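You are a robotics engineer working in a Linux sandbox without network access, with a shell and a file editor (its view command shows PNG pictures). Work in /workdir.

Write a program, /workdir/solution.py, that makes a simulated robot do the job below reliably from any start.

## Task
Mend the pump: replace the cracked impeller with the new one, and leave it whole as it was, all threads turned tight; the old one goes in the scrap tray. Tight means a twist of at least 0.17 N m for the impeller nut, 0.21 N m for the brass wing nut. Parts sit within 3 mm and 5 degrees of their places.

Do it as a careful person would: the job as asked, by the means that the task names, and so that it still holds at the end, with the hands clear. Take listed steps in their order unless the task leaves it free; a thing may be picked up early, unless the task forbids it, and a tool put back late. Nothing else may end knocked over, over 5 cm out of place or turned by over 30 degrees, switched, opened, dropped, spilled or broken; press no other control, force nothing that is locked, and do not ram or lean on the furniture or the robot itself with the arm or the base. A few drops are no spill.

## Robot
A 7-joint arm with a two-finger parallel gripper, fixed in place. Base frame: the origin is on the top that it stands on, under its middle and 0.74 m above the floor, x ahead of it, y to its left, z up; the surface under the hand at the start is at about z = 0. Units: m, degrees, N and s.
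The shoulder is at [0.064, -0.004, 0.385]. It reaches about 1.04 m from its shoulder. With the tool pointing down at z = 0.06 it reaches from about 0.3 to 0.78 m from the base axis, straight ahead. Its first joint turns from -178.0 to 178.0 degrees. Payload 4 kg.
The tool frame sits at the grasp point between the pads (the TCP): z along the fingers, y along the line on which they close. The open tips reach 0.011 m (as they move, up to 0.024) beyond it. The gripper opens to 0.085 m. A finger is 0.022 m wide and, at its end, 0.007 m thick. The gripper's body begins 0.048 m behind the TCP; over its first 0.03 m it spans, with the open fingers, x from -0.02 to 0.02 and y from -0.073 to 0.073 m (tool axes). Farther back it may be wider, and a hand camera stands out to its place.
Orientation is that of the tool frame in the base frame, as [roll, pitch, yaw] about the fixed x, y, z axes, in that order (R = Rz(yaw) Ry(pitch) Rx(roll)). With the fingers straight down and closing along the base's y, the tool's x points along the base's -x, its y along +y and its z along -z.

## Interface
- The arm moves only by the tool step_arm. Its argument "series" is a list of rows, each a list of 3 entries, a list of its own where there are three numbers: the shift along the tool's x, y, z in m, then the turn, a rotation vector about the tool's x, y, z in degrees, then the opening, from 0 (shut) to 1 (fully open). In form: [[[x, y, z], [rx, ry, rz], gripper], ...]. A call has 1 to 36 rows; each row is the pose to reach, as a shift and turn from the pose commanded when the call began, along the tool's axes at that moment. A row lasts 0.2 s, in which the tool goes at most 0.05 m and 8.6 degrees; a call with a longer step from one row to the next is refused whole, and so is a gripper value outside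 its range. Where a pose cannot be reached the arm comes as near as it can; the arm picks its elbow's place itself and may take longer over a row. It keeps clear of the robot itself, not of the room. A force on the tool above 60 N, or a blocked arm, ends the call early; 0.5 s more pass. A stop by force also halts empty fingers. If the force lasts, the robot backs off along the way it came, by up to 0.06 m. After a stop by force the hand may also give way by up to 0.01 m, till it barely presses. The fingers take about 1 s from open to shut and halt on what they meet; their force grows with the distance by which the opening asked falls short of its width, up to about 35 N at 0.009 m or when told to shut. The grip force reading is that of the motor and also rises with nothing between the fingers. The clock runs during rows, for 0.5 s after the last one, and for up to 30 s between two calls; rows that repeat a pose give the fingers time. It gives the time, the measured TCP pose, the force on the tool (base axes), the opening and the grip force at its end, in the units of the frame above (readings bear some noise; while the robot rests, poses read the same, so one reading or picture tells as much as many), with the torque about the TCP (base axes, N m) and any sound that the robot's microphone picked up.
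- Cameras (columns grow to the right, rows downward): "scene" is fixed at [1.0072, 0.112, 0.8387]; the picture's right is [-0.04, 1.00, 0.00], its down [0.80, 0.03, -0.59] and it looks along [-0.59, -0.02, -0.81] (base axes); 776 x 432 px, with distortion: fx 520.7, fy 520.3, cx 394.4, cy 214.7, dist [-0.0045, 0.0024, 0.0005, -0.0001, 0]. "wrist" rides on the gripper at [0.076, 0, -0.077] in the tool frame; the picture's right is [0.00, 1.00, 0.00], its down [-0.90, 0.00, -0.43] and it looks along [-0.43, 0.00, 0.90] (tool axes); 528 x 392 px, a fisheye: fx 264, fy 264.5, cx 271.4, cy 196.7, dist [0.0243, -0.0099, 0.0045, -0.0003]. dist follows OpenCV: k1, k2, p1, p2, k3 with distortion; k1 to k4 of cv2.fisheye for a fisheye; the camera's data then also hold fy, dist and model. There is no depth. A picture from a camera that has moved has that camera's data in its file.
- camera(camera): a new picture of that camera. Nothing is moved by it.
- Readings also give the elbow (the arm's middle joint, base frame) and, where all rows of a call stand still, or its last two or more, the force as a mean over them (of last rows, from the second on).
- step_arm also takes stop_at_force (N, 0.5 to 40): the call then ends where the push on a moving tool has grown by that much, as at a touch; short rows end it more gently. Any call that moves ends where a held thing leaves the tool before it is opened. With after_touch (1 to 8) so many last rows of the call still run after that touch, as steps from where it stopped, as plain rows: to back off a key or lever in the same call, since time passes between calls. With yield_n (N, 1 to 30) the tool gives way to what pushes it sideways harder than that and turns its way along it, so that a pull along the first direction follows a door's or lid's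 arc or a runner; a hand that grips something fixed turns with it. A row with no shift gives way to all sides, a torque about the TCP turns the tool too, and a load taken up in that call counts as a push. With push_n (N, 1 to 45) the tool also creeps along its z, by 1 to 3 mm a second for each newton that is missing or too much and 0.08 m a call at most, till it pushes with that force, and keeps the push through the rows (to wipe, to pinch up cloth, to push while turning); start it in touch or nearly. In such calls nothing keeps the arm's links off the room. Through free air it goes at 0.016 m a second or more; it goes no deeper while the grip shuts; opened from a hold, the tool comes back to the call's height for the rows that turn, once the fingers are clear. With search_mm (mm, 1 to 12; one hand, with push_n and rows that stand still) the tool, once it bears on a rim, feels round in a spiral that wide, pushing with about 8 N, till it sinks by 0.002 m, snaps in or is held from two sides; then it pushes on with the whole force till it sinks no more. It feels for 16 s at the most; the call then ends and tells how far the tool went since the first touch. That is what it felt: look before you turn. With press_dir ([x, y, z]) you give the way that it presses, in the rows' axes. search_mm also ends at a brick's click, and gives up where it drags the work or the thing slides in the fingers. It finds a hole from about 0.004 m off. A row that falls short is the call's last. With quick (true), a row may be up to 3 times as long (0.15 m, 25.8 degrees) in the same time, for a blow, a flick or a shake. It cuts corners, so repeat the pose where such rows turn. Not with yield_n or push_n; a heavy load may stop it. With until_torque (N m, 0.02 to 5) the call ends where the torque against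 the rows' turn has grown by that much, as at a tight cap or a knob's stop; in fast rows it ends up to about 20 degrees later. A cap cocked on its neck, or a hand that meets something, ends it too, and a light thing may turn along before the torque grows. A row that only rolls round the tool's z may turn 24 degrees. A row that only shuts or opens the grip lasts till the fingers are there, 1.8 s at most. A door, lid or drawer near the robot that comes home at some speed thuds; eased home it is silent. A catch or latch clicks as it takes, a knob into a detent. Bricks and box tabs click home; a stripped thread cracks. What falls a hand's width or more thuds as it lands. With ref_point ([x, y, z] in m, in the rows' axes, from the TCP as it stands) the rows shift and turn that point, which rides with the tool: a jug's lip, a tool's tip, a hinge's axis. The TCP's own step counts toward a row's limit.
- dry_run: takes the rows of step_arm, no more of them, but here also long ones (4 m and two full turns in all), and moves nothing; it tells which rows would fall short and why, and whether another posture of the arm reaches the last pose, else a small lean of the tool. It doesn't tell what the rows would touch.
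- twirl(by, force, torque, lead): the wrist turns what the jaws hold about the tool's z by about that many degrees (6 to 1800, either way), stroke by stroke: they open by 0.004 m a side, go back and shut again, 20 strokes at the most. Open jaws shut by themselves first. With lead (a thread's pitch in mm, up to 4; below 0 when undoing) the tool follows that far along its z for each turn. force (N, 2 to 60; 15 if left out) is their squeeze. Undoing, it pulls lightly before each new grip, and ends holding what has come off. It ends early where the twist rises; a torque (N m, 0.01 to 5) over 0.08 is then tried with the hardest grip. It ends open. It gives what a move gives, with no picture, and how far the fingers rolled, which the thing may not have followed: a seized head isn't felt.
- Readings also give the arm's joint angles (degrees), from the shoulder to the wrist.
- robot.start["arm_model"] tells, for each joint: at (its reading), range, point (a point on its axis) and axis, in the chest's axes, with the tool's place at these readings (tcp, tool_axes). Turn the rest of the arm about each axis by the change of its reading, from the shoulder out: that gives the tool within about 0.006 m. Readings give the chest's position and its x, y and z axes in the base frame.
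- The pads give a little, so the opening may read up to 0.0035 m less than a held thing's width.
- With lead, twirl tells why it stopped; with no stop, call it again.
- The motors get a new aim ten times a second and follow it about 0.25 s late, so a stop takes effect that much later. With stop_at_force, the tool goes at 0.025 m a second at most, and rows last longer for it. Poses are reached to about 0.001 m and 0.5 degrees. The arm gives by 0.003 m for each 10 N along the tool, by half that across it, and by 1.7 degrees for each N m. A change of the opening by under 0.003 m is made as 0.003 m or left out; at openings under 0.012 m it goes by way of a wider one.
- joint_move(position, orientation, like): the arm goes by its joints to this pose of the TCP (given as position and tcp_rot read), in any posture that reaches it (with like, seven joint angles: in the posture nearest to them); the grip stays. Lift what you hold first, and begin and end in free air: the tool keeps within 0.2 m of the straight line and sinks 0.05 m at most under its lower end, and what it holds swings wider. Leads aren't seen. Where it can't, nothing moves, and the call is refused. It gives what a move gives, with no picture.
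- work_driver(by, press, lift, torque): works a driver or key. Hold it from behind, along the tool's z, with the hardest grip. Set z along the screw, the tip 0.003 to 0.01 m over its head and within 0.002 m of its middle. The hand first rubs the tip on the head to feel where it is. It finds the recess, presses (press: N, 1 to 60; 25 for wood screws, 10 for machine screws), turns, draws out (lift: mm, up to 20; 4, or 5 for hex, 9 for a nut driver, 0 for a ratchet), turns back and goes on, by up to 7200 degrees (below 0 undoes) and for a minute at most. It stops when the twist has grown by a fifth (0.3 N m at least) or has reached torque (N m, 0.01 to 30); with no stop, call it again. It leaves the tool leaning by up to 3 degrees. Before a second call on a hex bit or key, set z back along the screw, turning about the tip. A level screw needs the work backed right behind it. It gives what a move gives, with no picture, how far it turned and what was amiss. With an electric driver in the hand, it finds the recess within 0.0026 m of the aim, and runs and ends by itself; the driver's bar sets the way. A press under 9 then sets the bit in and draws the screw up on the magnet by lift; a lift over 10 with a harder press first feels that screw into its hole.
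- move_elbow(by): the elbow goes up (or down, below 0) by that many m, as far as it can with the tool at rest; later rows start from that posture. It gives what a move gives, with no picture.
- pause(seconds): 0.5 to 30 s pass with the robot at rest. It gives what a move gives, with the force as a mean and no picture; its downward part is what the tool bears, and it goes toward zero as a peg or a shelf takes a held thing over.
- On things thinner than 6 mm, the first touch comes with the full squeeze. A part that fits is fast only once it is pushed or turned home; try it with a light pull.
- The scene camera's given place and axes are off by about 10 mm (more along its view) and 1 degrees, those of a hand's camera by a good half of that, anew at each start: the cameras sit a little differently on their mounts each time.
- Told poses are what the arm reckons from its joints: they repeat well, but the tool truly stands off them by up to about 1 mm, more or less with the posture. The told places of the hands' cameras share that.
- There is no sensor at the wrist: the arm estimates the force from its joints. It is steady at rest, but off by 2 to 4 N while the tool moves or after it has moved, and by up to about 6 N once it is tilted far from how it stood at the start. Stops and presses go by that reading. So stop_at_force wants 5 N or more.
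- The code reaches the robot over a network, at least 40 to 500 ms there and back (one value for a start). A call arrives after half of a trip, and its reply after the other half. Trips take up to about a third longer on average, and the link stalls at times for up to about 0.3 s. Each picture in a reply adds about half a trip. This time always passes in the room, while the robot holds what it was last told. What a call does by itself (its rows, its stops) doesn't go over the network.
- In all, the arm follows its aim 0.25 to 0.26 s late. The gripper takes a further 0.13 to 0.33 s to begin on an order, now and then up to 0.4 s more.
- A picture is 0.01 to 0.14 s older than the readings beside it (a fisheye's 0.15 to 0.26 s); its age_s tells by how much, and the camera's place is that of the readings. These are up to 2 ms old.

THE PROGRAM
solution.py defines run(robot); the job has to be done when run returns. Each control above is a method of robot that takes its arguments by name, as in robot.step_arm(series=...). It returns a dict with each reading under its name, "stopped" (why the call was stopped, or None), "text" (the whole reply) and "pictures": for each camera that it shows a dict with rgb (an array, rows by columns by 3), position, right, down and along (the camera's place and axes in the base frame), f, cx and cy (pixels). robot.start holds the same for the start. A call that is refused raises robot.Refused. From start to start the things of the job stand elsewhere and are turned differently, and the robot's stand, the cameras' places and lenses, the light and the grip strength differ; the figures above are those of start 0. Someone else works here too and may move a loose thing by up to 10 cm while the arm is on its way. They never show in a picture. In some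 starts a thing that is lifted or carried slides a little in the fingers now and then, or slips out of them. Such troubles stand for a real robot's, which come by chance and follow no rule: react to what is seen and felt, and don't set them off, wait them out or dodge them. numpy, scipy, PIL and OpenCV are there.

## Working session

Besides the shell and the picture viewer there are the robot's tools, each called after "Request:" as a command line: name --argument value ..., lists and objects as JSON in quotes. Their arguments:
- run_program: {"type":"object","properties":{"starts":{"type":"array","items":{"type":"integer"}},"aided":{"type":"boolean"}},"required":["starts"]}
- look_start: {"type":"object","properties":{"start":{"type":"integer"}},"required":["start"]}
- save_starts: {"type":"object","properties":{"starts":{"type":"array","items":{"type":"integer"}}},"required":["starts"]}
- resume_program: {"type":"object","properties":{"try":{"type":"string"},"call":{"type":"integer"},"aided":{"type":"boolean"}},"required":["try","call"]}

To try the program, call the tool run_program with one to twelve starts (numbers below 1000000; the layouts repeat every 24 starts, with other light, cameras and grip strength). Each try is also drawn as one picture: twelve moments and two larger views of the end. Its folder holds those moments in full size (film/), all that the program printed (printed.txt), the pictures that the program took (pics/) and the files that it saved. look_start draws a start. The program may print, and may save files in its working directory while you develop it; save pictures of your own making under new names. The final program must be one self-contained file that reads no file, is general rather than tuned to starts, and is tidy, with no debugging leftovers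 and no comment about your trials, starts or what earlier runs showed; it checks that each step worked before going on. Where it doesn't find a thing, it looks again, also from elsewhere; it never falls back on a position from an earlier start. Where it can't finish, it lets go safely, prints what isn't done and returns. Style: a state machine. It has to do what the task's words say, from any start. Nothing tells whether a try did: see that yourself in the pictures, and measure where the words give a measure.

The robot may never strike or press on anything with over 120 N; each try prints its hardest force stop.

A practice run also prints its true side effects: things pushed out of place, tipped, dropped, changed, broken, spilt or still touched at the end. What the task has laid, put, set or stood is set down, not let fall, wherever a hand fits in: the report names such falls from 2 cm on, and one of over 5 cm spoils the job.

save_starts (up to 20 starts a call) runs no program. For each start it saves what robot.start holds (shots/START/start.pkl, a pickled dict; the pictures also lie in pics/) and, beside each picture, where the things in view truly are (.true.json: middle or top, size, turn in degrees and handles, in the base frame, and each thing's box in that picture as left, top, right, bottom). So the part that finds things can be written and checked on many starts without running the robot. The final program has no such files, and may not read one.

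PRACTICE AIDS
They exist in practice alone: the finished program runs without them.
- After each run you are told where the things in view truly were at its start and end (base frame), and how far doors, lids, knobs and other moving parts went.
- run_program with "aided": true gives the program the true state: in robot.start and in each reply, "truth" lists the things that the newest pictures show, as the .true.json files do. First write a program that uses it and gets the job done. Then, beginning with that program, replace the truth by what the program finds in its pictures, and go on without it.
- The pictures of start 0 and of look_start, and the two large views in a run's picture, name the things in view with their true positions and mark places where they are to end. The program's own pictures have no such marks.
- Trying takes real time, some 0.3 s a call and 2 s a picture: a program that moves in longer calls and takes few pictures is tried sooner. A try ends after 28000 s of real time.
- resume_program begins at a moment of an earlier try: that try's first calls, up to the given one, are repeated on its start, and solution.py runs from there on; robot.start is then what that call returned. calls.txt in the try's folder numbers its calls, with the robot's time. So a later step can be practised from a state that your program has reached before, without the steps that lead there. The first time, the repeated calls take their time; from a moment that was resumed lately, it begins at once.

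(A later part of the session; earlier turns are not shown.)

View /workdir/v/a.png

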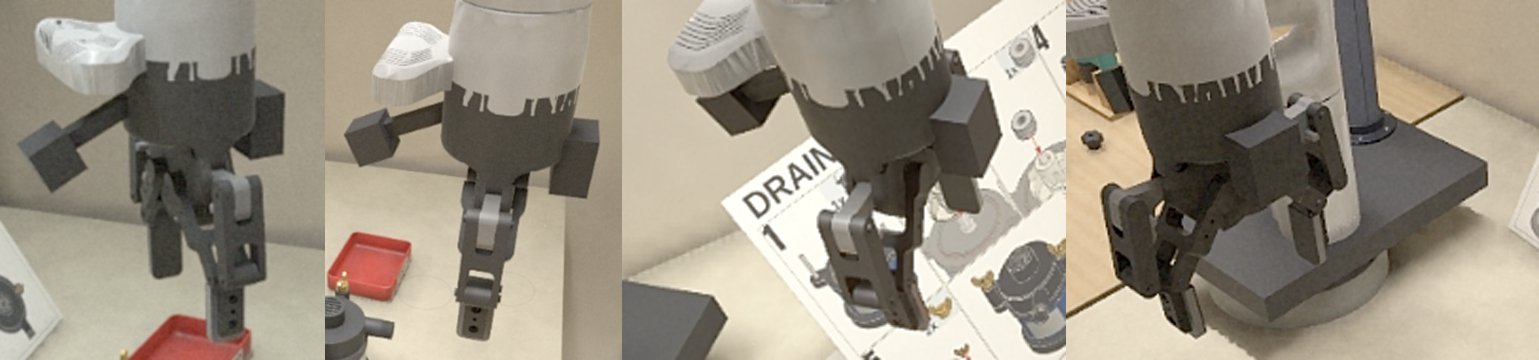

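```bash
cd /workdir; cat > dev/10_head.py <<'EOF'
"""Mends the drain pump: strips it, swaps the impeller, builds it up again and tightens it.

Lengths are in metres and angles in degrees, in the robot's base frame. A part's own frame has
its origin in the middle of its foot; the pump's x runs along its studs.
"""
from collections import namedtuple

import cv2
import numpy as np
from scipy import ndimage
from scipy.optimize import least_squares
from scipy.spatial.transform import Rotation

FULL_OPEN = 0.085
SHOULDER_Z = 0.385
WRIST_LENGTH = 0.31
ARM_NEAR, ARM_FAR = 0.25, 0.715     # span from shoulder to wrist that the arm is asked for
TRAVEL_Z = 0.21


class Trouble(Exception):
    """A step did not go as it should."""


def wrap(angle, period=360.0):
    return (angle + period / 2) % period - period / 2


def unit(heading):
    return np.array([np.cos(np.radians(heading)), np.sin(np.radians(heading))])


def at(xy, z):
    return np.array([xy[0], xy[1], z], float)


EOF
cat > dev/20_hand.py <<'EOF'
# ---------------------------------------------------------------- the arm

class Hand:
    """Moves the tool, fingers down, by place and heading (the direction of the tool's x)."""

    def __init__(self, robot):
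        self.robot = robot
        start = robot.start
        self.shoulder = np.array(start["chest position"][:2]) + start["arm_model"]["point"][0][:2]
        self.note(start)
        self.opening = min(self.gap, FULL_OPEN)
        self.resync()

    def note(self, reply):
        self.pos = np.array(reply["position"], float)
        self.rot = Rotation.from_euler("xyz", reply["tcp_rot"], degrees=True).as_matrix()
        self.gap = reply["finger_gap"]
        self.twist = reply["wrist_torque"][2]
        self.joints = reply["joint angles"]
        trace(self, reply)  # DEV
        return reply

    def resync(self, near=None):
        """Takes the measured pose as the commanded one."""
        near = self.bearing(self.pos) + self.joints[6] if near is None else near
        self.aim, self.aim_rot = self.pos.copy(), self.rot.copy()
        self.heading = near + wrap(np.degrees(np.arctan2(self.rot[1, 0], self.rot[0, 0])) - near)

    def bearing(self, place):
        """The heading at which the wrist is in the middle of its range."""
        d = place[:2] - self.shoulder
        return np.degrees(np.arctan2(d[1], d[0]))

    def reach(self, place):
        return np.linalg.norm(place[:2] - self.shoulder)

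    def handy(self, place, heading, period=360.0, about=0.0):
        """The equal of this heading that lies nearest the middle of the wrist's range."""
        middle = self.bearing(place) + about
        return middle + wrap(heading - middle, period)

    def lean(self, place):
        """Degrees by which the fingers must point outward (below 0: inward) to get there."""
        r = self.reach(place)
        far = np.sqrt(ARM_FAR ** 2 - (place[2] + WRIST_LENGTH - SHOULDER_Z) ** 2)
        return np.degrees(np.arcsin(np.clip((r - np.clip(r, ARM_NEAR, far)) / WRIST_LENGTH, -0.7, 0.7)))

    def attitude(self, place, heading):
        x, down = at(unit(heading), 0), np.array([0.0, 0.0, -1.0])
        tilt = Rotation.from_rotvec(at(unit(self.bearing(place) - 90), 0) * self.lean(place), degrees=True)
        return tilt.as_matrix() @ np.column_stack([x, np.cross(down, x), down])

    def path(self, place, heading, step, turn):
        """Poses along the straight line from the commanded one, no farther apart than asked."""
        count = int(max(1, np.ceil(np.linalg.norm(place - self.aim) / step),
                        np.ceil(abs(heading - self.heading) / turn)))
        while True:
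            line = [(self.aim + (place - self.aim) * s, self.heading + (heading - self.heading) * s)
                    for s in np.arange(1, count + 1) / count]
            rots = [self.attitude(p, h) for p, h in line]
            widest = max(Rotation.from_matrix(a.T @ b).magnitude() for a, b in zip([self.aim_rot] + rots, rots))
            if np.degrees(widest) < max(turn, 7.5) + 1 or count > 300:
                return [(p, h, r) for (p, h), r in zip(line, rots)]
            count += 1 + count // 4

    def move(self, place=None, heading=None, step=0.035, turn=7.5, rest=0, free=True, **guard):
        """Goes there in a straight line; False if a guard ended the move early.

        `free` says that nothing holds the tool, so that its measured pose may correct the reckoned one.
        """
        place = self.aim.copy() if place is None else np.array(place, float)
        poses = self.path(place, self.heading if heading is None else heading, step, turn)
        poses += poses[-1:] * rest
        for k in range(0, len(poses), 36):
            part = poses[k:k + 36]
            rows = [[(self.aim_rot.T @ (p - self.aim)).tolist(),
                     Rotation.from_matrix(self.aim_rot.T @ r).as_rotvec(degrees=True).tolist(),
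                     self.opening / FULL_OPEN] for p, _, r in part]
            reply = self.note(self.robot.step_arm(series=rows, **guard))
            if reply["stopped"] or "out of reach" in reply["text"]:
                self.ended_early(reply, part, guard)
                return False
            self.aim, self.heading, self.aim_rot = part[-1]
        if free:
            self.aim = self.aim + 0.3 * (self.pos - self.aim)
            drift = Rotation.from_matrix(self.aim_rot.T @ self.rot).as_rotvec()
            self.aim_rot = self.aim_rot @ Rotation.from_rotvec(0.3 * drift).as_matrix()
        return True

    def ended_early(self, reply, poses, guard):
        """Works out the commanded pose after a stop; a stop that no guard asked for is trouble."""
        place, heading, _ = poses[-1]
        start, first, rot = self.aim, self.heading, self.aim_rot
        self.resync((first + heading) / 2)
        if not (guard and "asked" in (reply["stopped"] or "")):
            raise Trouble("the arm stopped: " + (reply["stopped"] or "out of reach"))
        if abs(heading - first) > 1:
            share = (self.heading - first) / (heading - first)
        else:
            share = (self.pos - start) @ (place - start) / max((place - start) @ (place - start), 1e-10)
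        share = np.clip(share, 0, 1)
        self.aim, self.heading = start + share * (place - start), first + share * (heading - first)
        self.aim_rot = self.attitude(self.aim, self.heading)

    def roll(self, degrees, rise=0.0, turn=20.0, **guard):
        """Turns about the vertical, anticlockwise from above, in touch with the work."""
        return self.move(self.aim + [0, 0, rise], self.heading + degrees, turn=turn, free=False, **guard)

    def grip(self, opening):
        self.opening = opening
        self.note(self.robot.step_arm(series=[[[0, 0, 0], [0, 0, 0], opening / FULL_OPEN]]))
        return self.gap

    def rise(self, z, step=0.02):
        if self.aim[2] < z - 0.001:
            self.move(at(self.aim, z), step=step)

    def travel(self, place, heading, z=TRAVEL_Z):
        """Up, across at a height that clears the pump, and no lower than that."""
        self.rise(z)
        self.move(at(place, z), heading, rest=2)

    def line_up(self, place):
        """Comes to rest at a place in free air, taking out what the arm fell short by."""
        self.move(place, step=0.02, rest=1)
        if np.linalg.norm((place - self.pos)[:2]) > 0.0004:
            self.move(self.aim + 0.7 * at(place - self.pos, 0), rest=1, free=False)

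    def feel_down(self, z, force=5.0, step=0.0025):
        """Lowers the tool to z or till it rests on something; True if it does."""
        for _ in range(6):
            before = self.pos[2]
            if self.move(at(self.aim, z), step=step, free=False, stop_at_force=force):
                return False
            if before - self.pos[2] < 0.0008:
                break
        return True

    def tidy_posture(self, place, heading):
        """Goes by the joints to a pose, with the elbow up and the wrist unwound."""
        bearing = self.bearing(place)
        rot = self.attitude(place, heading)
        self.note(self.robot.joint_move(
            position=place.tolist(), orientation=Rotation.from_matrix(rot).as_euler("xyz", degrees=True).tolist(),
            like=[float(bearing), 25.0, 0.0, 100.0, 0.0, 55.0, float(heading - bearing)]))
        self.resync(heading)

    def awkward(self):
        """Has the elbow swung far out, or the wrist flipped over?"""
        off_middle = self.joints[6] - (self.heading - self.bearing(self.pos))
        return abs(self.joints[2]) > 55 or abs(self.joints[4]) > 70 or abs(off_middle) > 60


EOF
cat > dev/dbg.py <<'EOF'
import pickle as _pk, time as _tm
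_N = [0]
def trace(hand, reply):
    known=('time','position','tcp_rot','contact_force','wrist_torque','finger_gap','gripper_force','joint angles','elbow','chest','joints allow','mean force','truth','taken')
    ex=[l for l in reply['text'].split('\n') if not l.startswith(known) and 'as much as was asked' not in l and 'amount asked' not in l]
    if ex: print('   !!', reply['time'], ' | '.join(ex)[:300])
    with open('trace.txt','a') as f: print(reply['time'],reply['position'],reply['tcp_rot'],reply['contact_force'],reply['wrist_torque'],reply['finger_gap'],reply['gripper_force'],reply['joint angles'],(reply['stopped'] or '')[:60],file=f)
def dump(tag, reply, extra=None):
    _N[0]+=1
    r=dict(reply); r['extra']=extra
    _pk.dump(r,open(f'{_N[0]:03d}_{tag}.pkl','wb'))
def log(*a): print(*[np.round(x,4) if isinstance(x,(np.ndarray,float,np.floating)) else x for x in a])

EOF
cat > dev/aided.py <<'EOF'
NAMES=dict(wing='brass wing nut',housing='pump housing',nut='impeller nut',new='impeller',old='cracked impeller')
GRIP=dict(wing=(0.0345,0.042,0.0037),housing=(0.057,0.072,0.0422),nut=(0.0255,0.05,0.0236),new=(0.040,0.05,0.0218),old=(0.040,0.05,0.0218))
class Job:
    def __init__(s,robot):
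        s.r=robot; s.h=Hand(robot); s.T={}; s.see(robot.start); dump('start',robot.start)
    def see(s,o):
        for n in set(t['name'] for t in o['truth']): s.T[n]=[t for t in o['truth'] if t['name']==n]
    def look(s,tag,cam='wrist'):
        o=s.r.camera(camera=cam); s.see(o); dump(tag,o); return o
    def centre(s,t):
        c=np.array(t['centre'][:2])
        if t['name']=='pump housing': c=c+0.017*unit(t['yaw']+90)
        if t['name']=='pump motor': c=c-0.008*unit(t['yaw']+90)
        return c
    def get(s,kind,near):
        t=min(s.T[NAMES[kind]],key=lambda t:np.linalg.norm(s.centre(t)-near)); return s.centre(t),t['yaw'],t
    def pump(s):
        t=s.T['pump motor'][0]; c=s.centre(t)
        if hasattr(s,'c') and np.linalg.norm(c-s.c)<0.0015: return
        if hasattr(s,'c'): log('PUMP MOVED',c,s.c)
        s.c=c; s.yaw=t['yaw']
    def spot(s,rad):
        obs=[(s.c,0.085),(np.array(s.T['scrap tray inside'][0]['top'][:2]),0.09),(s.centre(s.T['impeller'][0]),0.04)]+s.used
        best=None
        for x in np.arange(-0.3,0.3,0.01):
            for y in np.arange(-0.2,0.0,0.01):
                p=s.c+x*unit(s.yaw)+y*unit(s.yaw+90)
                if not 0.33<s.h.reach(p)<0.66: continue
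                if min(np.linalg.norm(p-o)-r for o,r in obs)<rad+0.035: continue
                d=np.linalg.norm(p-s.c)
                if best is None or d<best[0]: best=(d,p)
        s.used.append((best[1],rad)); return best[1]
    def good_heading(s,p,h,period):
        hs=[s.h.handy(p,h,period)+k*period for k in range(-8,9)]; b=s.h.bearing(p)
        hs=[x for x in hs if abs(x-b)<135]
        def sc(x):
            cam=p+0.085*unit(x); kn=[p+0.05*unit(x+90),p-0.05*unit(x+90)]
            return min(np.linalg.norm(cam-s.c)-0.11,min(np.linalg.norm(k-s.c)-0.1 for k in kn),0.16-(cam-s.c)@unit(s.yaw+90),0.04)-abs(x-b)*0.0001
        return max(hs,key=sc)
    def check(s,kind,tag):
        o=s.look(tag); h=s.h
        ts=[t for t in o['truth'] if t['name']==NAMES[kind]]
        t=min(ts,key=lambda t:np.linalg.norm(np.array(t['centre'])-h.pos)) if ts else None
        if t: log('  ',tag,'gap',h.gap,'rel',np.round((h.rot.T@(at(s.centre(t),t['foot_top_z'][0])-h.pos))*1000,1),'yaw',round(wrap(t['yaw']-h.heading)),'tilt',t['tilt'])
        else: log('  ',tag,'not seen',h.gap)
    def park(s,kind,p,hd):
        h=s.h; z=GRIP[kind][0]
        h.travel(p,hd); s.check(kind,kind+'_carried'); h.move(at(p,z+0.012),step=0.025); h.feel_down(z-0.004); log('  down',h.pos[2]-z); h.grip(GRIP[kind][1]); h.rise(z+0.04); h.move(rest=1); s.look(kind+'_parked')
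    def fetch(s,kind,near,period,off=0):
        h=s.h; z=GRIP[kind][0]
        h.rise(TRAVEL_Z); h.opening=FULL_OPEN; h.travel(near,h.bearing(near)); s.look(kind+'_wide')
        p,yaw,t=s.get(kind,near)
        if np.linalg.norm(p-near)>0.004: log('MOVED',kind,near,p,t)
        hd=s.good_heading(p,yaw+off,period); h.travel(p,hd); h.move(at(p,z+0.04),rest=2); s.look(kind+'_close')
        p2,yaw2,t=s.get(kind,p)
        if np.linalg.norm(p2-p)>0.004: log('MOVED LATE',kind,p,p2,t); return s.fetch(kind,p2,period,off)
        h.opening=GRIP[kind][1]; h.move(at(p2,z+0.03),rest=2); h.move(at(p2,z),step=0.01); h.grip(0); s.check(kind,kind+'_gripped')
        h.rise(z+0.03,0.01); s.check(kind,kind+'_lifted'); h.rise(TRAVEL_Z)
        return wrap(yaw2-hd)
    def undo(s,kind,p,z,hd,pitch,op):
        h=s.h; b=h.bearing(p)
        h.opening=GRIP[kind][1]; h.travel(p,hd); h.move(at(p,z+0.03),rest=2); s.look(kind+'_on'); h.line_up(at(p,z+0.025)); h.move(at(p,z),step=0.01); turned=0
        while turned<3000:
            h.grip(0); d=b+90-h.heading; h.roll(d,pitch*d/360); turned+=d
            if turned>2100:
                z0=h.pos[2]; h.move(h.aim+[0,0,0.0025],free=False,rest=1); up=h.pos[2]-z0
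                if up>0.0016: break
                h.move(h.aim-[0,0,0.0025],free=False)
            h.grip(op); h.roll(-180)
        log('  undone',turned,up,h.joints); h.move(h.aim+[0,0,0.02],step=0.005); s.check(kind,kind+'_off')
    def release_test(s,op):
        h=s.h; a=h.twist; g=h.gap; h.grip(op); return a-h.twist,g
    def screw(s,kind,p,z,pitch,op):
        h=s.h; b=h.bearing(p)
        h.travel(p,b+90); h.move(at(p,z+0.03),rest=2); s.check(kind,kind+'_over'); h.line_up(at(p,z+0.012)); h.feel_down(z-0.004); log('  rests',h.pos[2]-z)
        for k in range(11):
            h.roll(-180,-pitch/2); h.grip(op); h.roll(180); h.grip(0)
        turned=1980
        if kind=='wing':
            while turned<2700:
                h0=h.heading; d=b-90-h0
                done=h.roll(d,pitch*d/360,turn=6,until_torque=0.3); turned+=h0-h.heading
                if done: h.grip(op); h.roll(180); h.grip(0); continue
                t,g=s.release_test(0.014); log('  tq',turned,t,g)
                for k in range(8):
                    if t>0.36 or t<0.12: break
                    h.grip(0); h.roll(-5,turn=3); turned+=5; t,g=s.release_test(0.014); log('  tq',turned,t,g)
                if t>0.36: break
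                h.grip(0)
        else:
            h.roll(-180,-pitch/2); h.grip(op); h.roll(180); h.grip(0); h.roll(-90,turn=6); T=[]
            for k in range(8):
                h.roll(-8,turn=3); T.append(round(s.release_test(op)[0],2)); h.grip(0)
            log('  tq',T)
        h.grip(GRIP[kind][1]); h.rise(z+0.03); h.move(rest=1); s.look(kind+'_done')
    def over(s,tag,hd=None):
        h=s.h; h.rise(TRAVEL_Z); h.opening=FULL_OPEN; hd=h.bearing(s.c) if hd is None else hd
        h.travel(s.c,hd)
        if h.awkward(): log('  tidy',h.joints); h.tidy_posture(at(s.c,0.25),hd); h.move(at(s.c,TRAVEL_Z),rest=2)
        s.look(tag); s.pump()
    def run(s):
        h=s.h; s.pump(); s.used=[]; b=h.bearing(s.c); t0=_tm.time()
        if 'impeller nut' in s.T: s.c=s.centre(s.T['impeller nut'][0])
        h.rise(0.36); h.move(at(s.c,0.36)); h.tidy_posture(at(s.c,0.34),b); s.look('scene','scene')
        for hd,z,off in [(0,0.32,0),(-100,0.3,0),(-110,0.19,0),(0,0.19,-0.04),(110,0.19,0),(100,0.3,0)]:
            h.move(at(s.c+off*unit(b+hd),z),b+hd,rest=2); s.look('cal')
        s.pump(); spots={k:s.spot(r) for k,r in [('housing',0.08),(0,0.02),(1,0.02),('nut',0.02)]}
        for i in (0,1):
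            log('wing off',i); p=s.c+(2*i-1)*0.062*unit(s.yaw)
            s.undo('wing',p,0.1445,h.handy(p,s.yaw,180,-40),0.001,0.042); s.park('wing',spots[i],s.good_heading(spots[i],0,30)); s.over('pump_closed')
        log('housing off'); hd=h.handy(s.c,s.yaw,180); h.opening=0.072; h.move(at(s.c,0.17),hd,rest=2); s.look('housing_on'); h.move(at(s.c,0.135),step=0.01); h.grip(0); s.check('housing','housing_gripped'); h.rise(0.19,0.008); s.check('housing','housing_off')
        s.park('housing',spots['housing'],hd); s.over('pump_old_nut')
        log('nut off'); s.undo('nut',s.c,0.1345,b-90,0.00125,0.034); s.park('nut',spots['nut'],s.good_heading(spots['nut'],0,30)); s.over('pump_old')
        log('old off'); h.opening=0.05; h.move(at(s.c,0.155),rest=2); s.look('old_on'); h.move(at(s.c,0.124),step=0.01); h.grip(0); h.rise(0.17,0.008); s.check('old','old_off')
        t=s.T['scrap tray inside'][0]; p=np.array(t['top'][:2]); h.travel(p-0.1*unit(h.bearing(p)),h.bearing(p)); s.look('tray_wide'); t=s.T['scrap tray inside'][0]
        if np.linalg.norm(p-t['top'][:2])>0.004: log('MOVED tray',p,t)
        p=np.array(t['top'][:2]); h.travel(p,h.bearing(p),0.15); h.move(at(p,0.09),rest=2); s.check('old','tray_close'); h.move(at(p,0.06)); h.feel_down(0.04); log('  down',h.pos[2],h.lean(h.pos)); h.grip(0.045); h.rise(0.1); h.move(rest=1); s.look('old_scrapped'); s.over('pump_bare')
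        log('new on'); rel=s.fetch('new',s.centre(s.T['impeller'][0]),15); hd=h.handy(s.c,s.yaw-rel,60); h.travel(s.c,hd)
        if h.awkward(): log('  tidy',h.joints); h.tidy_posture(at(s.c,0.25),hd)
        h.move(at(s.c,0.18),rest=2); s.check('new','new_over'); h.line_up(at(s.c,0.162)); h.feel_down(0.12,6); log('  rests',h.pos[2]-0.124); h.grip(0.05); h.rise(0.16); h.move(rest=1); s.look('new_done'); s.over('pump_new')
        log('nut on'); s.fetch('nut',spots['nut'],15); s.screw('nut',s.c,0.142,0.00125,0.034); s.over('pump_new_nut')
        log('housing on'); rel=s.fetch('housing',spots['housing'],180); hd=h.handy(s.c,s.yaw-rel); h.travel(s.c,hd); h.move(at(s.c,0.2),rest=2); s.check('housing','housing_over'); h.line_up(at(s.c,0.184)); h.feel_down(0.13,7); log('  rests',h.pos[2]-0.135); h.grip(0.072); s.over('pump_closed')
        for i in (0,1):
            log('wing on',i); s.fetch('wing',spots[i],180); s.screw('wing',s.c+(2*i-1)*0.062*unit(s.yaw),0.1505,0.001,0.042); s.over('pump_closed')
        log('real time',_tm.time()-t0)
def run(robot):
    j=Job(robot)
    try: j.run()
    except Trouble as e:
        log('TROUBLE',e); j.h.move(rest=5); j.look('trouble'); j.look('trouble_scene','scene')
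        for n in NAMES.values(): log(j.T.get(n))
EOF
cat dev/10_head.py dev/dbg.py dev/20_hand.py dev/aided.py > solution.py; python3 -c "import solution"
```

```text
(no output)
```

Request:
run_program --starts '[1]' --aided true

```text
start 1: the program ran to its end; ended at 1276 s after 685 calls; force stops 0; side effects: none; picture: runs/019_start1/film.png
truly, at the start (base frame, m): impeller middle [0.376, -0.135, 0.013], turned -4.0 degrees; pump housing middle [0.551, 0.142, 0.104], turned 45.0 degrees; impeller nut middle [0.539, 0.154, 0.116], turned 45.0 degrees; brass wing nut middle [0.495, 0.11, 0.12], turned 45.0 degrees; brass wing nut middle [0.583, 0.198, 0.12], turned 45.0 degrees; scrap tray inside top [0.712, 0.334, 0.004], turned 41.0 degrees; pump motor middle [0.533, 0.16, 0.061], turned 45.0 degrees
truly, at the end (base frame, m): pump housing middle [0.552, 0.142, 0.104], turned 45.0 degrees; impeller nut middle [0.539, 0.154, 0.116], turned -172.0 degrees; brass wing nut middle [0.495, 0.11, 0.12], turned 46.0 degrees; brass wing nut middle [0.583, 0.198, 0.12], turned -126.0 degrees; cracked impeller middle [0.713, 0.334, 0.017], turned 57.0 degrees; scrap tray inside top [0.712, 0.334, 0.004], turned 41.0 degrees; pump motor middle [0.534, 0.159, 0.061], turned 45.0 degrees; scrap tray middle [0.712, 0.334, 0.016], turned 41.0 degrees; drain pump leaflet middle [0.429, 0.456, 0.133], turned 32.0 degrees
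339.9508 0.0026 [-9.5, 55.1, -48.3, 92.6, 48.1, 55.5, 52.2]
   nut_off gap 0.0232 rel [-1.3  0.7 25.7] yaw 107 tilt 0
   nut_carried gap 0.0232 rel [-0.9  0.3 24.8] yaw 107 tilt 0
  down -0.0003
old off
   old_off gap 0.0217 rel [ 0.4  0.6 40.3] yaw 30 tilt 0
   tray_close gap 0.0217 rel [-1.   0.8 41.8] yaw 30 tilt 3
  down 0.0455 3.3704
new on
   new_gripped gap 0.0239 rel [-1.1  0.4 39.9] yaw 15 tilt 0
   new_lifted gap 0.0239 rel [-0.5  0.4 40.1] yaw 15 tilt 0
   new_over gap 0.0239 rel [-1.  -0.  39.3] yaw 15 tilt 0
  rests -0.0003
nut on
   nut_gripped gap 0.0232 rel [ 0.7  0.7 26. ] yaw 105 tilt 0
   nut_lifted gap 0.0232 rel [ 0.1  0.1 26.6] yaw 105 tilt 0
   nut_over gap 0.0232 rel [-0.5  0.9 25.8] yaw 105 tilt 0
  rests 0.0008
  tq [0.14, 0.15, 0.18, 0.25, 0.34, 0.17, 0.32, 0.33]
housing on
   housing_gripped gap 0.042 rel [-0.4  1.2 57.4] yaw 0 tilt 0
   housing_lifted gap 0.042 rel [ 0.   1.2 57.1] yaw 0 tilt 0
   housing_over gap 0.042 rel [-0.2  0.9 57.4] yaw 1 tilt 0
  rests 0.0004
wing on 0
   wing_gripped gap 0.0036 rel [-0.8 -0.3 34.5] yaw 0 tilt 0
   wing_lifted gap 0.0036 rel [-0.4 -0.2 34.6] yaw 0 tilt 1
   wing_over gap 0.0036 rel [-1.1  0.8 34.5] yaw 0 tilt 1
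  rests -0.0001
  tq 2177.7058 -0.16 0.0036
  tq 2180.1058 -0.17 0.0036
  tq 2187.7058 -0.24 0.0036
  tq 2193.9058 -0.14 0.0036
  tq 2195.4058 -0.24 0.0036
  tq 2197.7058 -0.09 0.0036
  tq 2199.4058 -0.18 0.0036
  tq 2201.2058 -0.25 0.0036
  tq 2202.9058 -0.27 0.0036
  tq 2204.6058 -0.19 0.0036
  tq 2206.1058 -0.31 0.004
  tq 2208.2058 -0.37 0.004
  tq 2209.8058 -0.08 0.0036
  tq 2211.4058 -0.32 0.004
  tq 2212.9058 -0.1 0.0036
  tq 2214.1058 -0.21 0.0036
  tq 2215.3058 -0.1 0.0036
  tq 2216.7058 -0.16 0.0036
  tq 2217.8058 0.18 0.0036
  tq 2222.8058 0.79 0.0047
wing on 1
   wing_gripped gap 0.0036 rel [ 0.1  0.2 34. ] yaw -180 tilt 0
   wing_lifted gap 0.0036 rel [-0.9  0.2 34.6] yaw -180 tilt 0
   wing_over gap 0.0036 rel [-0.6  0.1 34.3] yaw -180 tilt 0
  rests -0.0005
  tq 1995.9264 -0.04 0.0036
  tq 2187.3264 -0.15 0.0036
  tq 2189.2264 -0.15 0.0036
  tq 2191.9264 -0.16 0.0036
  tq 2193.9264 -0.17 0.0036
  tq 2196.9264 -0.23 0.0036
  tq 2199.2264 -0.26 0.0036
  tq 2200.9264 -0.37 0.004
  tq 2203.2264 -0.25 0.004
  tq 2205.0264 -0.23 0.0036
  tq 2207.0264 -0.29 0.004
  tq 2209.1264 -0.22 0.004
  tq 2210.8264 -0.28 0.0036
  tq 2212.7264 -0.3 0.0036
  tq 2214.5264 -0.17 0.0036
  tq 2215.7264 -0.02 0.0036
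  tq 2216.1264 0.2 0.0036
  tq 2221.1264 0.85 0.0051
real time 2221.8744
```

```bash
cd /workdir; cat $(ls -d runs/* | tail -1)/printed.txt | cut -c1-200
```

```text
wing off 0
  undone 2219.2058 0.0016 [-17.1, 50.5, -50.6, 104.0, 50.2, 50.7, 46.9]
   wing_off gap 0.0036 rel [-1.   0.1 34.4] yaw 0 tilt 0
   wing_carried gap 0.0036 rel [-1.7 -0.2 34.7] yaw 0 tilt 1
  down -0.0002
wing off 1
  undone 2405.7264 0.0019 [-7.6, 65.1, -61.4, 79.1, 58.0, 69.8, 51.2]
   wing_off gap 0.0036 rel [-0.1  0.  34.9] yaw 179 tilt 0
   wing_carried gap 0.0036 rel [-0.4 -0.1 35.5] yaw -180 tilt 0
  down 0.0005
housing off
   housing_gripped gap 0.042 rel [ 0.4  0.5 57.1] yaw 0 tilt 0
   housing_off gap 0.042 rel [-0.7  1.1 57.8] yaw 0 tilt 0
   housing_carried gap 0.042 rel [-0.5  0.3 57.4] yaw 0 tilt 0
  down -0.0001
nut off
  undone 2339.9508 0.0026 [-9.5, 55.1, -48.3, 92.6, 48.1, 55.5, 52.2]
   nut_off gap 0.0232 rel [-1.3  0.7 25.7] yaw 107 tilt 0
   nut_carried gap 0.0232 rel [-0.9  0.3 24.8] yaw 107 tilt 0
  down -0.0003
old off
   old_off gap 0.0217 rel [ 0.4  0.6 40.3] yaw 30 tilt 0
   tray_close gap 0.0217 rel [-1.   0.8 41.8] yaw 30 tilt 3
  down 0.0455 3.3704
new on
   new_gripped gap 0.0239 rel [-1.1  0.4 39.9] yaw 15 tilt 0
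   new_lifted gap 0.0239 rel [-0.5  0.4 40.1] yaw 15 tilt 0
   new_over gap 0.0239 rel [-1.  -0.  39.3] yaw 15 tilt 0
  rests -0.0003
nut on
   nut_gripped gap 0.0232 rel [ 0.7  0.7 26. ] yaw 105 tilt 0
   nut_lifted gap 0.0232 rel [ 0.1  0.1 26.6] yaw 105 tilt 0
   nut_over gap 0.0232 rel [-0.5  0.9 25.8] yaw 105 tilt 0
  rests 0.0008
  tq [0.14, 0.15, 0.18, 0.25, 0.34, 0.17, 0.32, 0.33]
housing on
   housing_gripped gap 0.042 rel [-0.4  1.2 57.4] yaw 0 tilt 0
   housing_lifted gap 0.042 rel [ 0.   1.2 57.1] yaw 0 tilt 0
   housing_over gap 0.042 rel [-0.2  0.9 57.4] yaw 1 tilt 0
  rests 0.0004
wing on 0
   wing_gripped gap 0.0036 rel [-0.8 -0.3 34.5] yaw 0 tilt 0
   wing_lifted gap 0.0036 rel [-0.4 -0.2 34.6] yaw 0 tilt 1
   wing_over gap 0.0036 rel [-1.1  0.8 34.5] yaw 0 tilt 1
  rests -0.0001
  tq 2177.7058 -0.16 0.0036
  tq 2180.1058 -0.17 0.0036
  tq 2187.7058 -0.24 0.0036
  tq 2193.9058 -0.14 0.0036
  tq 2195.4058 -0.24 0.0036
  tq 2197.7058 -0.09 0.0036
  tq 2199.4058 -0.18 0.0036
  tq 2201.2058 -0.25 0.0036
  tq 2202.9058 -0.27 0.0036
  tq 2204.6058 -0.19 0.0036
  tq 2206.1058 -0.31 0.004
  tq 2208.2058 -0.37 0.004
  tq 2209.8058 -0.08 0.0036
  tq 2211.4058 -0.32 0.004
  tq 2212.9058 -0.1 0.0036
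  tq 2214.1058 -0.21 0.0036
  tq 2215.3058 -0.1 0.0036
  tq 2216.7058 -0.16 0.0036
  tq 2217.8058 0.18 0.0036
  tq 2222.8058 0.79 0.0047
wing on 1
   wing_gripped gap 0.0036 rel [ 0.1  0.2 34. ] yaw -180 tilt 0
   wing_lifted gap 0.0036 rel [-0.9  0.2 34.6] yaw -180 tilt 0
   wing_over gap 0.0036 rel [-0.6  0.1 34.3] yaw -180 tilt 0
  rests -0.0005
  tq 1995.9264 -0.04 0.0036
  tq 2187.3264 -0.15 0.0036
  tq 2189.2264 -0.15 0.0036
  tq 2191.9264 -0.16 0.0036
  tq 2193.9264 -0.17 0.0036
  tq 2196.9264 -0.23 0.0036
  tq 2199.2264 -0.26 0.0036
  tq 2200.9264 -0.37 0.004
  tq 2203.2264 -0.25 0.004
  tq 2205.0264 -0.23 0.0036
  tq 2207.0264 -0.29 0.004
  tq 2209.1264 -0.22 0.004
  tq 2210.8264 -0.28 0.0036
  tq 2212.7264 -0.3 0.0036
  tq 2214.5264 -0.17 0.0036
  tq 2215.7264 -0.02 0.0036
  tq 2216.1264 0.2 0.0036
  tq 2221.1264 0.85 0.0051
real time 2221.8744
```

```bash
cd /workdir
sed -i 's/^def run(robot):/def run_all(robot):/' dev/aided.py
cat > dev/e2.py <<'EOF'
def run(robot):
    s=Job(robot); h=s.h; s.pump(); s.used=[]; t0=_tm.time()
    p=s.centre(s.T['impeller'][0]); b=h.bearing(s.c)
    old=h.note
    def note(r):
        old(r)
        for t in r.get('truth',[]):
            if t['name']=='impeller':
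                with open('imp.txt','a') as f: print(r['time'],r['position'],r['finger_gap'],t['centre'],t['yaw'],t['tilt'],file=f)
        return r
    h.note=note
    h.rise(0.36); h.move(at(s.c,0.36)); h.tidy_posture(at(s.c,0.32),b); h.move(rest=1); s.look('cal'); h.move(at(s.c,0.2),b+70,rest=2); s.look('cal')
    for k in range(3):
        try:
            s.fetch('new',p,15); s.T['impeller']
            h.travel(s.c,b); s.check('new','new_over')
            s.used=[]; p=s.spot(0.03); h.travel(p,h.bearing(p)); h.move(at(p,0.052),step=0.025); h.feel_down(0.036); h.grip(0.05)
        except Trouble as e:
            log('TROUBLE',e); h.rise(0.21); h.move(rest=3); s.look('trouble'); s.look('trouble_scene','scene'); log(s.T['impeller']); p=s.centre(s.T['impeller'][0])
    log('real',_tm.time()-t0)
EOF
cat dev/10_head.py dev/dbg.py dev/20_hand.py dev/aided.py dev/e2.py > solution.py; python3 -c "import solution"
```

```text
(no output)
```

Request:
run_program --starts '[2,3,4,5,8,9,16,17]' --aided true

```text
start 2: the program ran to its end; ended at 102 s after 66 calls; force stops 0; side effects: none; picture: runs/020_start2/film.png
truly, at the start (base frame, m): impeller middle [0.423, 0.078, 0.013], turned -37.0 degrees; pump housing middle [0.516, 0.177, 0.104], turned 45.0 degrees; impeller nut middle [0.503, 0.19, 0.116], turned 45.0 degrees; brass wing nut middle [0.46, 0.146, 0.12], turned 45.0 degrees; brass wing nut middle [0.547, 0.233, 0.12], turned 45.0 degrees; scrap tray inside top [0.677, 0.37, 0.004], turned 41.0 degrees; pump motor middle [0.498, 0.195, 0.061], turned 45.0 degrees; drain pump leaflet middle [0.264, 0.3, 0.133], turned 42.0 degrees
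truly, at the end (base frame, m): impeller middle [0.61, 0.084, 0.013], turned 173.0 degrees; pump housing middle [0.516, 0.177, 0.104], turned 45.0 degrees; impeller nut middle [0.503, 0.19, 0.116], turned 45.0 degrees; brass wing nut middle [0.46, 0.146, 0.12], turned 45.0 degrees; brass wing nut middle [0.547, 0.233, 0.12], turned 45.0 degrees; scrap tray inside top [0.677, 0.37, 0.004], turned 41.0 degrees; pump motor middle [0.498, 0.195, 0.061], turned 45.0 degrees; scrap tray middle [0.677, 0.37, 0.016], turned 41.0 degrees; drain pump leaflet middle [0.264, 0.3, 0.133], turned 42.0 degrees
   new_gripped gap 0.0239 rel [ 0.1  0.3 40.4] yaw 75 tilt 0
   new_lifted gap 0.0239 rel [-0.6  0.5 40.9] yaw 75 tilt 0
   new_over gap 0.0239 rel [-0.3 -0.1 39.8] yaw 75 tilt 0
   new_gripped gap 0.0248 rel [ 0.4  0.1 40.1] yaw 120 tilt 0
   new_lifted gap 0.0248 rel [-0.4 -0.2 39.9] yaw 120 tilt 0
   new_over gap 0.0248 rel [ 0.5 -0.7 40.6] yaw 120 tilt 0
   new_gripped gap 0.0239 rel [-0.  -0.2 40.1] yaw 165 tilt 0
   new_lifted gap 0.0239 rel [-0.1 -0.7 40.3] yaw 165 tilt 0
   new_over gap 0.0239 rel [-1.   0.1 40.6] yaw 165 tilt 0
real 135.3365

start 3: the program ran to its end; ended at 100 s after 67 calls; force stops 0; side effects: none; picture: runs/020_start3/film.png
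truly, at the start (base frame, m): impeller middle [0.507, -0.059, 0.013], turned 67.0 degrees; pump housing middle [0.551, 0.142, 0.104], turned 45.0 degrees; impeller nut middle [0.539, 0.154, 0.116], turned 45.0 degrees; brass wing nut middle [0.495, 0.11, 0.12], turned 45.0 degrees; brass wing nut middle [0.583, 0.198, 0.12], turned 45.0 degrees; scrap tray inside top [0.712, 0.334, 0.004], turned 41.0 degrees; pump motor middle [0.533, 0.16, 0.061], turned 45.0 degrees
truly, at the end (base frame, m): impeller middle [0.645, 0.049, 0.013], turned 124.0 degrees; pump housing middle [0.551, 0.142, 0.104], turned 45.0 degrees; brass wing nut middle [0.495, 0.11, 0.12], turned 45.0 degrees; brass wing nut middle [0.583, 0.198, 0.12], turned 45.0 degrees; scrap tray inside top [0.712, 0.334, 0.004], turned 41.0 degrees; pump motor middle [0.533, 0.16, 0.061], turned 45.0 degrees; scrap tray middle [0.712, 0.334, 0.016], turned 41.0 degrees; drain pump leaflet middle [0.402, 0.426, 0.133], turned 48.0 degrees
   new_gripped gap 0.0239 rel [-1.   0.4 39.8] yaw 75 tilt 0
   new_lifted gap 0.0239 rel [-0.1  0.5 40.2] yaw 75 tilt 0
   new_over gap 0.0239 rel [-0.8  0.5 39.4] yaw 75 tilt 0
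   new_gripped gap 0.0239 rel [ 0.4  0.1 40.1] yaw 105 tilt 0
   new_lifted gap 0.0239 rel [ 0.4  0.3 39.9] yaw 105 tilt 0
   new_over gap 0.0239 rel [ 0.1  0.2 40.4] yaw 105 tilt 0
   new_gripped gap 0.0247 rel [ 0.2  0.2 39.8] yaw 120 tilt 0
   new_lifted gap 0.0247 rel [-0.3  0.3 39.7] yaw 120 tilt 0
   new_over gap 0.0247 rel [-0.1  0.3 39.8] yaw 119 tilt 0
real 143.2345

start 4: the program ran to its end; ended at 111 s after 67 calls; force stops 0; side effects: none; picture: runs/020_start4/film.png
truly, at the start (base frame, m): impeller middle [0.371, 0.125, 0.013], turned -174.0 degrees; pump housing middle [0.48, 0.213, 0.104], turned 45.0 degrees; impeller nut middle [0.468, 0.225, 0.116], turned 45.0 degrees; brass wing nut middle [0.424, 0.181, 0.12], turned 45.0 degrees; brass wing nut middle [0.512, 0.269, 0.12], turned 45.0 degrees; scrap tray inside top [0.641, 0.405, 0.004], turned 41.0 degrees; drain pump leaflet middle [0.352, 0.493, 0.133], turned 42.0 degrees; pump motor middle [0.462, 0.231, 0.061], turned 45.0 degrees; scrap tray middle [0.641, 0.405, 0.016], turned 41.0 degrees
truly, at the end (base frame, m): impeller middle [0.616, 0.205, 0.013], turned -32.0 degrees; pump housing middle [0.48, 0.213, 0.104], turned 45.0 degrees; impeller nut middle [0.468, 0.225, 0.116], turned 45.0 degrees; brass wing nut middle [0.424, 0.181, 0.12], turned 45.0 degrees; brass wing nut middle [0.512, 0.269, 0.12], turned 45.0 degrees; scrap tray inside top [0.641, 0.405, 0.004], turned 41.0 degrees; pump motor middle [0.462, 0.231, 0.061], turned 45.0 degrees; scrap tray middle [0.641, 0.405, 0.016], turned 41.0 degrees; drain pump leaflet middle [0.352, 0.493, 0.133], turned 42.0 degrees
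   new_gripped gap 0.0239 rel [ 0.2  0.1 40.1] yaw -75 tilt 0
   new_lifted gap 0.0239 rel [ 0.3 -0.2 40.1] yaw -75 tilt 0
   new_over gap 0.0216 rel [-0.6  0.1 40.7] yaw -92 tilt 0
   new_gripped gap 0.0239 rel [ 0. -0. 40.] yaw -75 tilt 0
   new_lifted gap 0.0239 rel [-0.3  0.  39.9] yaw -75 tilt 0
   new_over gap 0.0239 rel [-0.1  0.8 40. ] yaw -75 tilt 0
   new_gripped gap 0.0248 rel [ 0.  -0.1 40. ] yaw -60 tilt 0
   new_lifted gap 0.0248 rel [ 0.2  0.2 39.8] yaw -60 tilt 0
   new_over gap 0.0248 rel [ 0.7  0.3 40.8] yaw -53 tilt 1
real 139.9382

start 5: the program ran to its end; ended at 101 s after 66 calls; force stops 0; side effects: none; picture: runs/020_start5/film.png
truly, at the start (base frame, m): impeller middle [0.449, 0.385, 0.013], turned 178.0 degrees; pump housing middle [0.339, 0.49, 0.104], turned 90.0 degrees; impeller nut middle [0.322, 0.49, 0.116], turned 90.0 degrees; brass wing nut middle [0.322, 0.428, 0.12], turned 90.0 degrees; brass wing nut middle [0.322, 0.552, 0.12], turned 90.0 degrees; scrap tray inside top [0.317, 0.74, 0.004], turned 86.0 degrees; pump motor middle [0.314, 0.49, 0.061], turned 90.0 degrees
truly, at the end (base frame, m): impeller middle [0.333, 0.34, 0.013], turned 111.0 degrees; pump housing middle [0.339, 0.49, 0.104], turned 90.0 degrees; impeller nut middle [0.322, 0.49, 0.116], turned 90.0 degrees; brass wing nut middle [0.322, 0.428, 0.12], turned 90.0 degrees; brass wing nut middle [0.322, 0.552, 0.12], turned 90.0 degrees; scrap tray inside top [0.317, 0.74, 0.004], turned 86.0 degrees; pump motor middle [0.314, 0.49, 0.061], turned 90.0 degrees; drain pump leaflet middle [0.03, 0.55, 0.133], turned 80.0 degrees; scrap tray middle [0.317, 0.74, 0.016], turned 86.0 degrees
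   new_gripped gap 0.0248 rel [ 0.7 -0.  40. ] yaw -180 tilt 0
   new_lifted gap 0.0248 rel [ 0.6  0.6 40.4] yaw -180 tilt 0
   new_over gap 0.0248 rel [ 1.2  0.5 39.8] yaw 179 tilt 0
   new_gripped gap 0.0248 rel [-0.3 -0.1 40.1] yaw -60 tilt 0
   new_lifted gap 0.0248 rel [-0.   0.2 40.1] yaw -60 tilt 0
   new_over gap 0.0248 rel [-0.2 -0.1 40.6] yaw -60 tilt 0
   new_gripped gap 0.0248 rel [ 0.5 -0.8 40.1] yaw 59 tilt 0
   new_lifted gap 0.0248 rel [ 0.  -0.5 40.5] yaw 60 tilt 0
   new_over gap 0.0248 rel [-0.1  0.3 39.8] yaw 59 tilt 0
real 135.2845

start 8: the program ran to its end; ended at 98 s after 67 calls; force stops 0; side effects: none; picture: runs/020_start8/film.png
truly, at the start (base frame, m): impeller middle [0.14, -0.22, 0.013], turned 28.0 degrees; pump housing middle [0.49, -0.289, 0.104], turned 0.0 degrees; impeller nut middle [0.49, -0.272, 0.116], turned 0.0 degrees; brass wing nut middle [0.428, -0.272, 0.12], turned 0.0 degrees; brass wing nut middle [0.552, -0.272, 0.12], turned 0.0 degrees; scrap tray inside top [0.74, -0.267, 0.004], turned -4.0 degrees; pump motor middle [0.49, -0.264, 0.061], turned 0.0 degrees
truly, at the end (base frame, m): impeller middle [0.581, -0.392, 0.013], turned 67.0 degrees; pump housing middle [0.49, -0.289, 0.104], turned 0.0 degrees; brass wing nut middle [0.552, -0.272, 0.12], turned 0.0 degrees; scrap tray inside top [0.74, -0.267, 0.004], turned -4.0 degrees; pump motor middle [0.49, -0.264, 0.061], turned 0.0 degrees; scrap tray middle [0.74, -0.267, 0.016], turned -4.0 degrees; drain pump leaflet middle [0.588, 0.045, 0.133], turned -5.0 degrees
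   new_gripped gap 0.024 rel [ 1.7 -0.6 40.2] yaw 105 tilt 0
   new_lifted gap 0.024 rel [ 1.6  0.1 40.2] yaw 105 tilt 0
   new_over gap 0.024 rel [ 0.5 -0.4 41.4] yaw 104 tilt 3
   new_gripped gap 0.024 rel [-0.1 -0.3 39.6] yaw 104 tilt 0
   new_lifted gap 0.024 rel [ 0.1 -0.4 39.3] yaw 104 tilt 0
   new_over gap 0.024 rel [-0.5 -0.8 40.1] yaw 104 tilt 0
   new_gripped gap 0.024 rel [-0.7 -0.5 39.9] yaw 105 tilt 0
   new_lifted gap 0.024 rel [-0.2 -0.6 39.9] yaw 105 tilt 0
   new_over gap 0.024 rel [-0.3 -0.2 40.2] yaw 104 tilt 1
real 141.8498

start 9: the program ran to its end; ended at 91 s after 66 calls; force stops 0; side effects: none; picture: runs/020_start9/film.png
truly, at the start (base frame, m): impeller middle [0.416, 0.327, 0.013], turned -69.0 degrees; pump housing middle [0.289, 0.39, 0.104], turned 90.0 degrees; impeller nut middle [0.272, 0.39, 0.116], turned 90.0 degrees; brass wing nut middle [0.272, 0.328, 0.12], turned 90.0 degrees; brass wing nut middle [0.272, 0.452, 0.12], turned 90.0 degrees; scrap tray inside top [0.293, 0.549, 0.004], turned -3.0 degrees; drain pump leaflet middle [-0.026, 0.465, 0.133], turned 94.0 degrees; pump motor middle [0.264, 0.39, 0.061], turned 90.0 degrees; scrap tray middle [0.293, 0.549, 0.016], turned -3.0 degrees
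truly, at the end (base frame, m): impeller middle [0.422, 0.381, 0.013], turned 30.0 degrees; pump housing middle [0.289, 0.39, 0.104], turned 90.0 degrees; impeller nut middle [0.272, 0.39, 0.116], turned 90.0 degrees; brass wing nut middle [0.272, 0.328, 0.12], turned 90.0 degrees; brass wing nut middle [0.272, 0.452, 0.12], turned 90.0 degrees; scrap tray inside top [0.293, 0.549, 0.004], turned -3.0 degrees; pump motor middle [0.264, 0.39, 0.061], turned 90.0 degrees; scrap tray middle [0.293, 0.549, 0.016], turned -3.0 degrees; drain pump leaflet middle [-0.026, 0.465, 0.133], turned 94.0 degrees
   new_gripped gap 0.0239 rel [ 0.1 -0.1 40.1] yaw -75 tilt 0
   new_lifted gap 0.0239 rel [ 0.1  0.1 40.1] yaw -75 tilt 0
   new_over gap 0.0239 rel [ 0.4 -0.2 39.8] yaw -75 tilt 0
   new_gripped gap 0.0239 rel [ 0.5  0.1 39.7] yaw -45 tilt 0
   new_lifted gap 0.0239 rel [ 0.3 -0.  39.3] yaw -45 tilt 0
   new_over gap 0.0239 rel [ 0.7 -0.5 39.9] yaw -45 tilt 0
   new_gripped gap 0.0239 rel [ 0.3  0.2 39.9] yaw -15 tilt 0
   new_lifted gap 0.0239 rel [ 0.1  0.4 40.3] yaw -15 tilt 0
   new_over gap 0.0239 rel [ 0.4  0.3 39.5] yaw -15 tilt 0
real 127.3066

start 16: the program ran to its end; ended at 104 s after 66 calls; force stops 0; side effects: none; picture: runs/020_start16/film.png
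truly, at the start (base frame, m): impeller middle [0.312, 0.223, 0.013], turned 92.0 degrees; pump housing middle [0.49, 0.111, 0.104], turned 0.0 degrees; impeller nut middle [0.49, 0.128, 0.116], turned 0.0 degrees; brass wing nut middle [0.428, 0.128, 0.12], turned 0.0 degrees; brass wing nut middle [0.552, 0.128, 0.12], turned 0.0 degrees; scrap tray inside top [0.74, 0.133, 0.004], turned -4.0 degrees; pump motor middle [0.49, 0.136, 0.061], turned 0.0 degrees
truly, at the end (base frame, m): impeller middle [0.581, 0.009, 0.013], turned 165.0 degrees; pump housing middle [0.49, 0.111, 0.104], turned 0.0 degrees; impeller nut middle [0.49, 0.128, 0.116], turned 0.0 degrees; brass wing nut middle [0.428, 0.128, 0.12], turned 0.0 degrees; brass wing nut middle [0.552, 0.128, 0.12], turned 0.0 degrees; scrap tray inside top [0.74, 0.133, 0.004], turned -4.0 degrees; pump motor middle [0.49, 0.136, 0.061], turned 0.0 degrees; scrap tray middle [0.74, 0.133, 0.016], turned -4.0 degrees; drain pump leaflet middle [0.571, 0.405, 0.133], turned -3.0 degrees
   new_gripped gap 0.024 rel [ 0.4 -0.1 39.7] yaw 75 tilt 0
   new_lifted gap 0.024 rel [ 0.2 -1.  39.5] yaw 75 tilt 0
   new_over gap 0.024 rel [ 1.1 -0.1 39.9] yaw 75 tilt 0
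   new_gripped gap 0.0248 rel [-0.3 -0.8 40.3] yaw 120 tilt 0
   new_lifted gap 0.0248 rel [-0.6 -0.9 40.8] yaw 120 tilt 0
   new_over gap 0.0248 rel [-0.2  0.1 40.7] yaw 120 tilt 0
   new_gripped gap 0.024 rel [ 0.4 -1.7 39.9] yaw 165 tilt 0
   new_lifted gap 0.024 rel [ 0.7 -0.7 39.2] yaw 165 tilt 0
   new_over gap 0.024 rel [ 0.6 -0.4 40.3] yaw 164 tilt 0
real 142.7683

start 17: the program ran to its end; ended at 93 s after 66 calls; force stops 0; side effects: none; picture: runs/020_start17/film.png
truly, at the start (base frame, m): impeller middle [0.754, 0.035, 0.013], turned -89.0 degrees; pump housing middle [0.551, 0.142, 0.104], turned 45.0 degrees; impeller nut middle [0.539, 0.154, 0.116], turned 45.0 degrees; brass wing nut middle [0.495, 0.11, 0.12], turned 45.0 degrees; brass wing nut middle [0.583, 0.198, 0.12], turned 45.0 degrees; cracked impeller middle [0.539, 0.154, 0.097], turned 45.0 degrees; scrap tray inside top [0.712, 0.334, 0.004], turned 41.0 degrees; pump motor middle [0.533, 0.16, 0.061], turned 45.0 degrees; drain pump leaflet middle [0.31, 0.328, 0.133], turned 65.0 degrees; scrap tray middle [0.712, 0.334, 0.016], turned 41.0 degrees
truly, at the end (base frame, m): impeller middle [0.645, 0.048, 0.013], turned -26.0 degrees; pump housing middle [0.551, 0.142, 0.104], turned 45.0 degrees; brass wing nut middle [0.495, 0.11, 0.12], turned 45.0 degrees; brass wing nut middle [0.583, 0.198, 0.12], turned 45.0 degrees; scrap tray inside top [0.712, 0.334, 0.004], turned 41.0 degrees; pump motor middle [0.533, 0.16, 0.061], turned 45.0 degrees; scrap tray middle [0.712, 0.334, 0.016], turned 41.0 degrees; drain pump leaflet middle [0.31, 0.328, 0.133], turned 65.0 degrees
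   new_gripped gap 0.0215 rel [-0.2  0.1 40. ] yaw -90 tilt 0
   new_lifted gap 0.0215 rel [ 0.  -0.1 39.2] yaw -90 tilt 0
   new_over gap 0.0215 rel [-0.6  0.5 40.6] yaw -90 tilt 0
   new_gripped gap 0.0248 rel [ 0.1  0.1 40.1] yaw -60 tilt 0
   new_lifted gap 0.0248 rel [ 0.2  0.4 40.3] yaw -60 tilt 0
   new_over gap 0.0248 rel [ 0.2  0.1 40. ] yaw -60 tilt 0
   new_gripped gap 0.0215 rel [-0.2  0.1 40.1] yaw -30 tilt 0
   new_lifted gap 0.0215 rel [-0.2  0.1 40.1] yaw -30 tilt 0
   new_over gap 0.0215 rel [-0.4 -0.1 39.8] yaw -30 tilt 0
real 134.6986
```

```bash
cd /workdir; for d in $(ls -d runs/* | tail -8); do echo $d; grep -v "gripped\|lifted" $d/printed.txt | cut -c1-260; done
```

```text
runs/020_start16
   new_over gap 0.024 rel [ 1.1 -0.1 39.9] yaw 75 tilt 0
   new_over gap 0.0248 rel [-0.2  0.1 40.7] yaw 120 tilt 0
   new_over gap 0.024 rel [ 0.6 -0.4 40.3] yaw 164 tilt 0
real 142.7683
runs/020_start17
   new_over gap 0.0215 rel [-0.6  0.5 40.6] yaw -90 tilt 0
   new_over gap 0.0248 rel [ 0.2  0.1 40. ] yaw -60 tilt 0
   new_over gap 0.0215 rel [-0.4 -0.1 39.8] yaw -30 tilt 0
real 134.6986
runs/020_start2
   new_over gap 0.0239 rel [-0.3 -0.1 39.8] yaw 75 tilt 0
   new_over gap 0.0248 rel [ 0.5 -0.7 40.6] yaw 120 tilt 0
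   new_over gap 0.0239 rel [-1.   0.1 40.6] yaw 165 tilt 0
real 135.3365
runs/020_start3
   new_over gap 0.0239 rel [-0.8  0.5 39.4] yaw 75 tilt 0
   new_over gap 0.0239 rel [ 0.1  0.2 40.4] yaw 105 tilt 0
   new_over gap 0.0247 rel [-0.1  0.3 39.8] yaw 119 tilt 0
real 143.2345
runs/020_start4
   new_over gap 0.0216 rel [-0.6  0.1 40.7] yaw -92 tilt 0
   new_over gap 0.0239 rel [-0.1  0.8 40. ] yaw -75 tilt 0
   new_over gap 0.0248 rel [ 0.7  0.3 40.8] yaw -53 tilt 1
real 139.9382
runs/020_start5
   new_over gap 0.0248 rel [ 1.2  0.5 39.8] yaw 179 tilt 0
   new_over gap 0.0248 rel [-0.2 -0.1 40.6] yaw -60 tilt 0
   new_over gap 0.0248 rel [-0.1  0.3 39.8] yaw 59 tilt 0
real 135.2845
runs/020_start8
   new_over gap 0.024 rel [ 0.5 -0.4 41.4] yaw 104 tilt 3
   new_over gap 0.024 rel [-0.5 -0.8 40.1] yaw 104 tilt 0
   new_over gap 0.024 rel [-0.3 -0.2 40.2] yaw 104 tilt 1
real 141.8498
runs/020_start9
   new_over gap 0.0239 rel [ 0.4 -0.2 39.8] yaw -75 tilt 0
   new_over gap 0.0239 rel [ 0.7 -0.5 39.9] yaw -45 tilt 0
   new_over gap 0.0239 rel [ 0.4  0.3 39.5] yaw -15 tilt 0
real 127.3066
```

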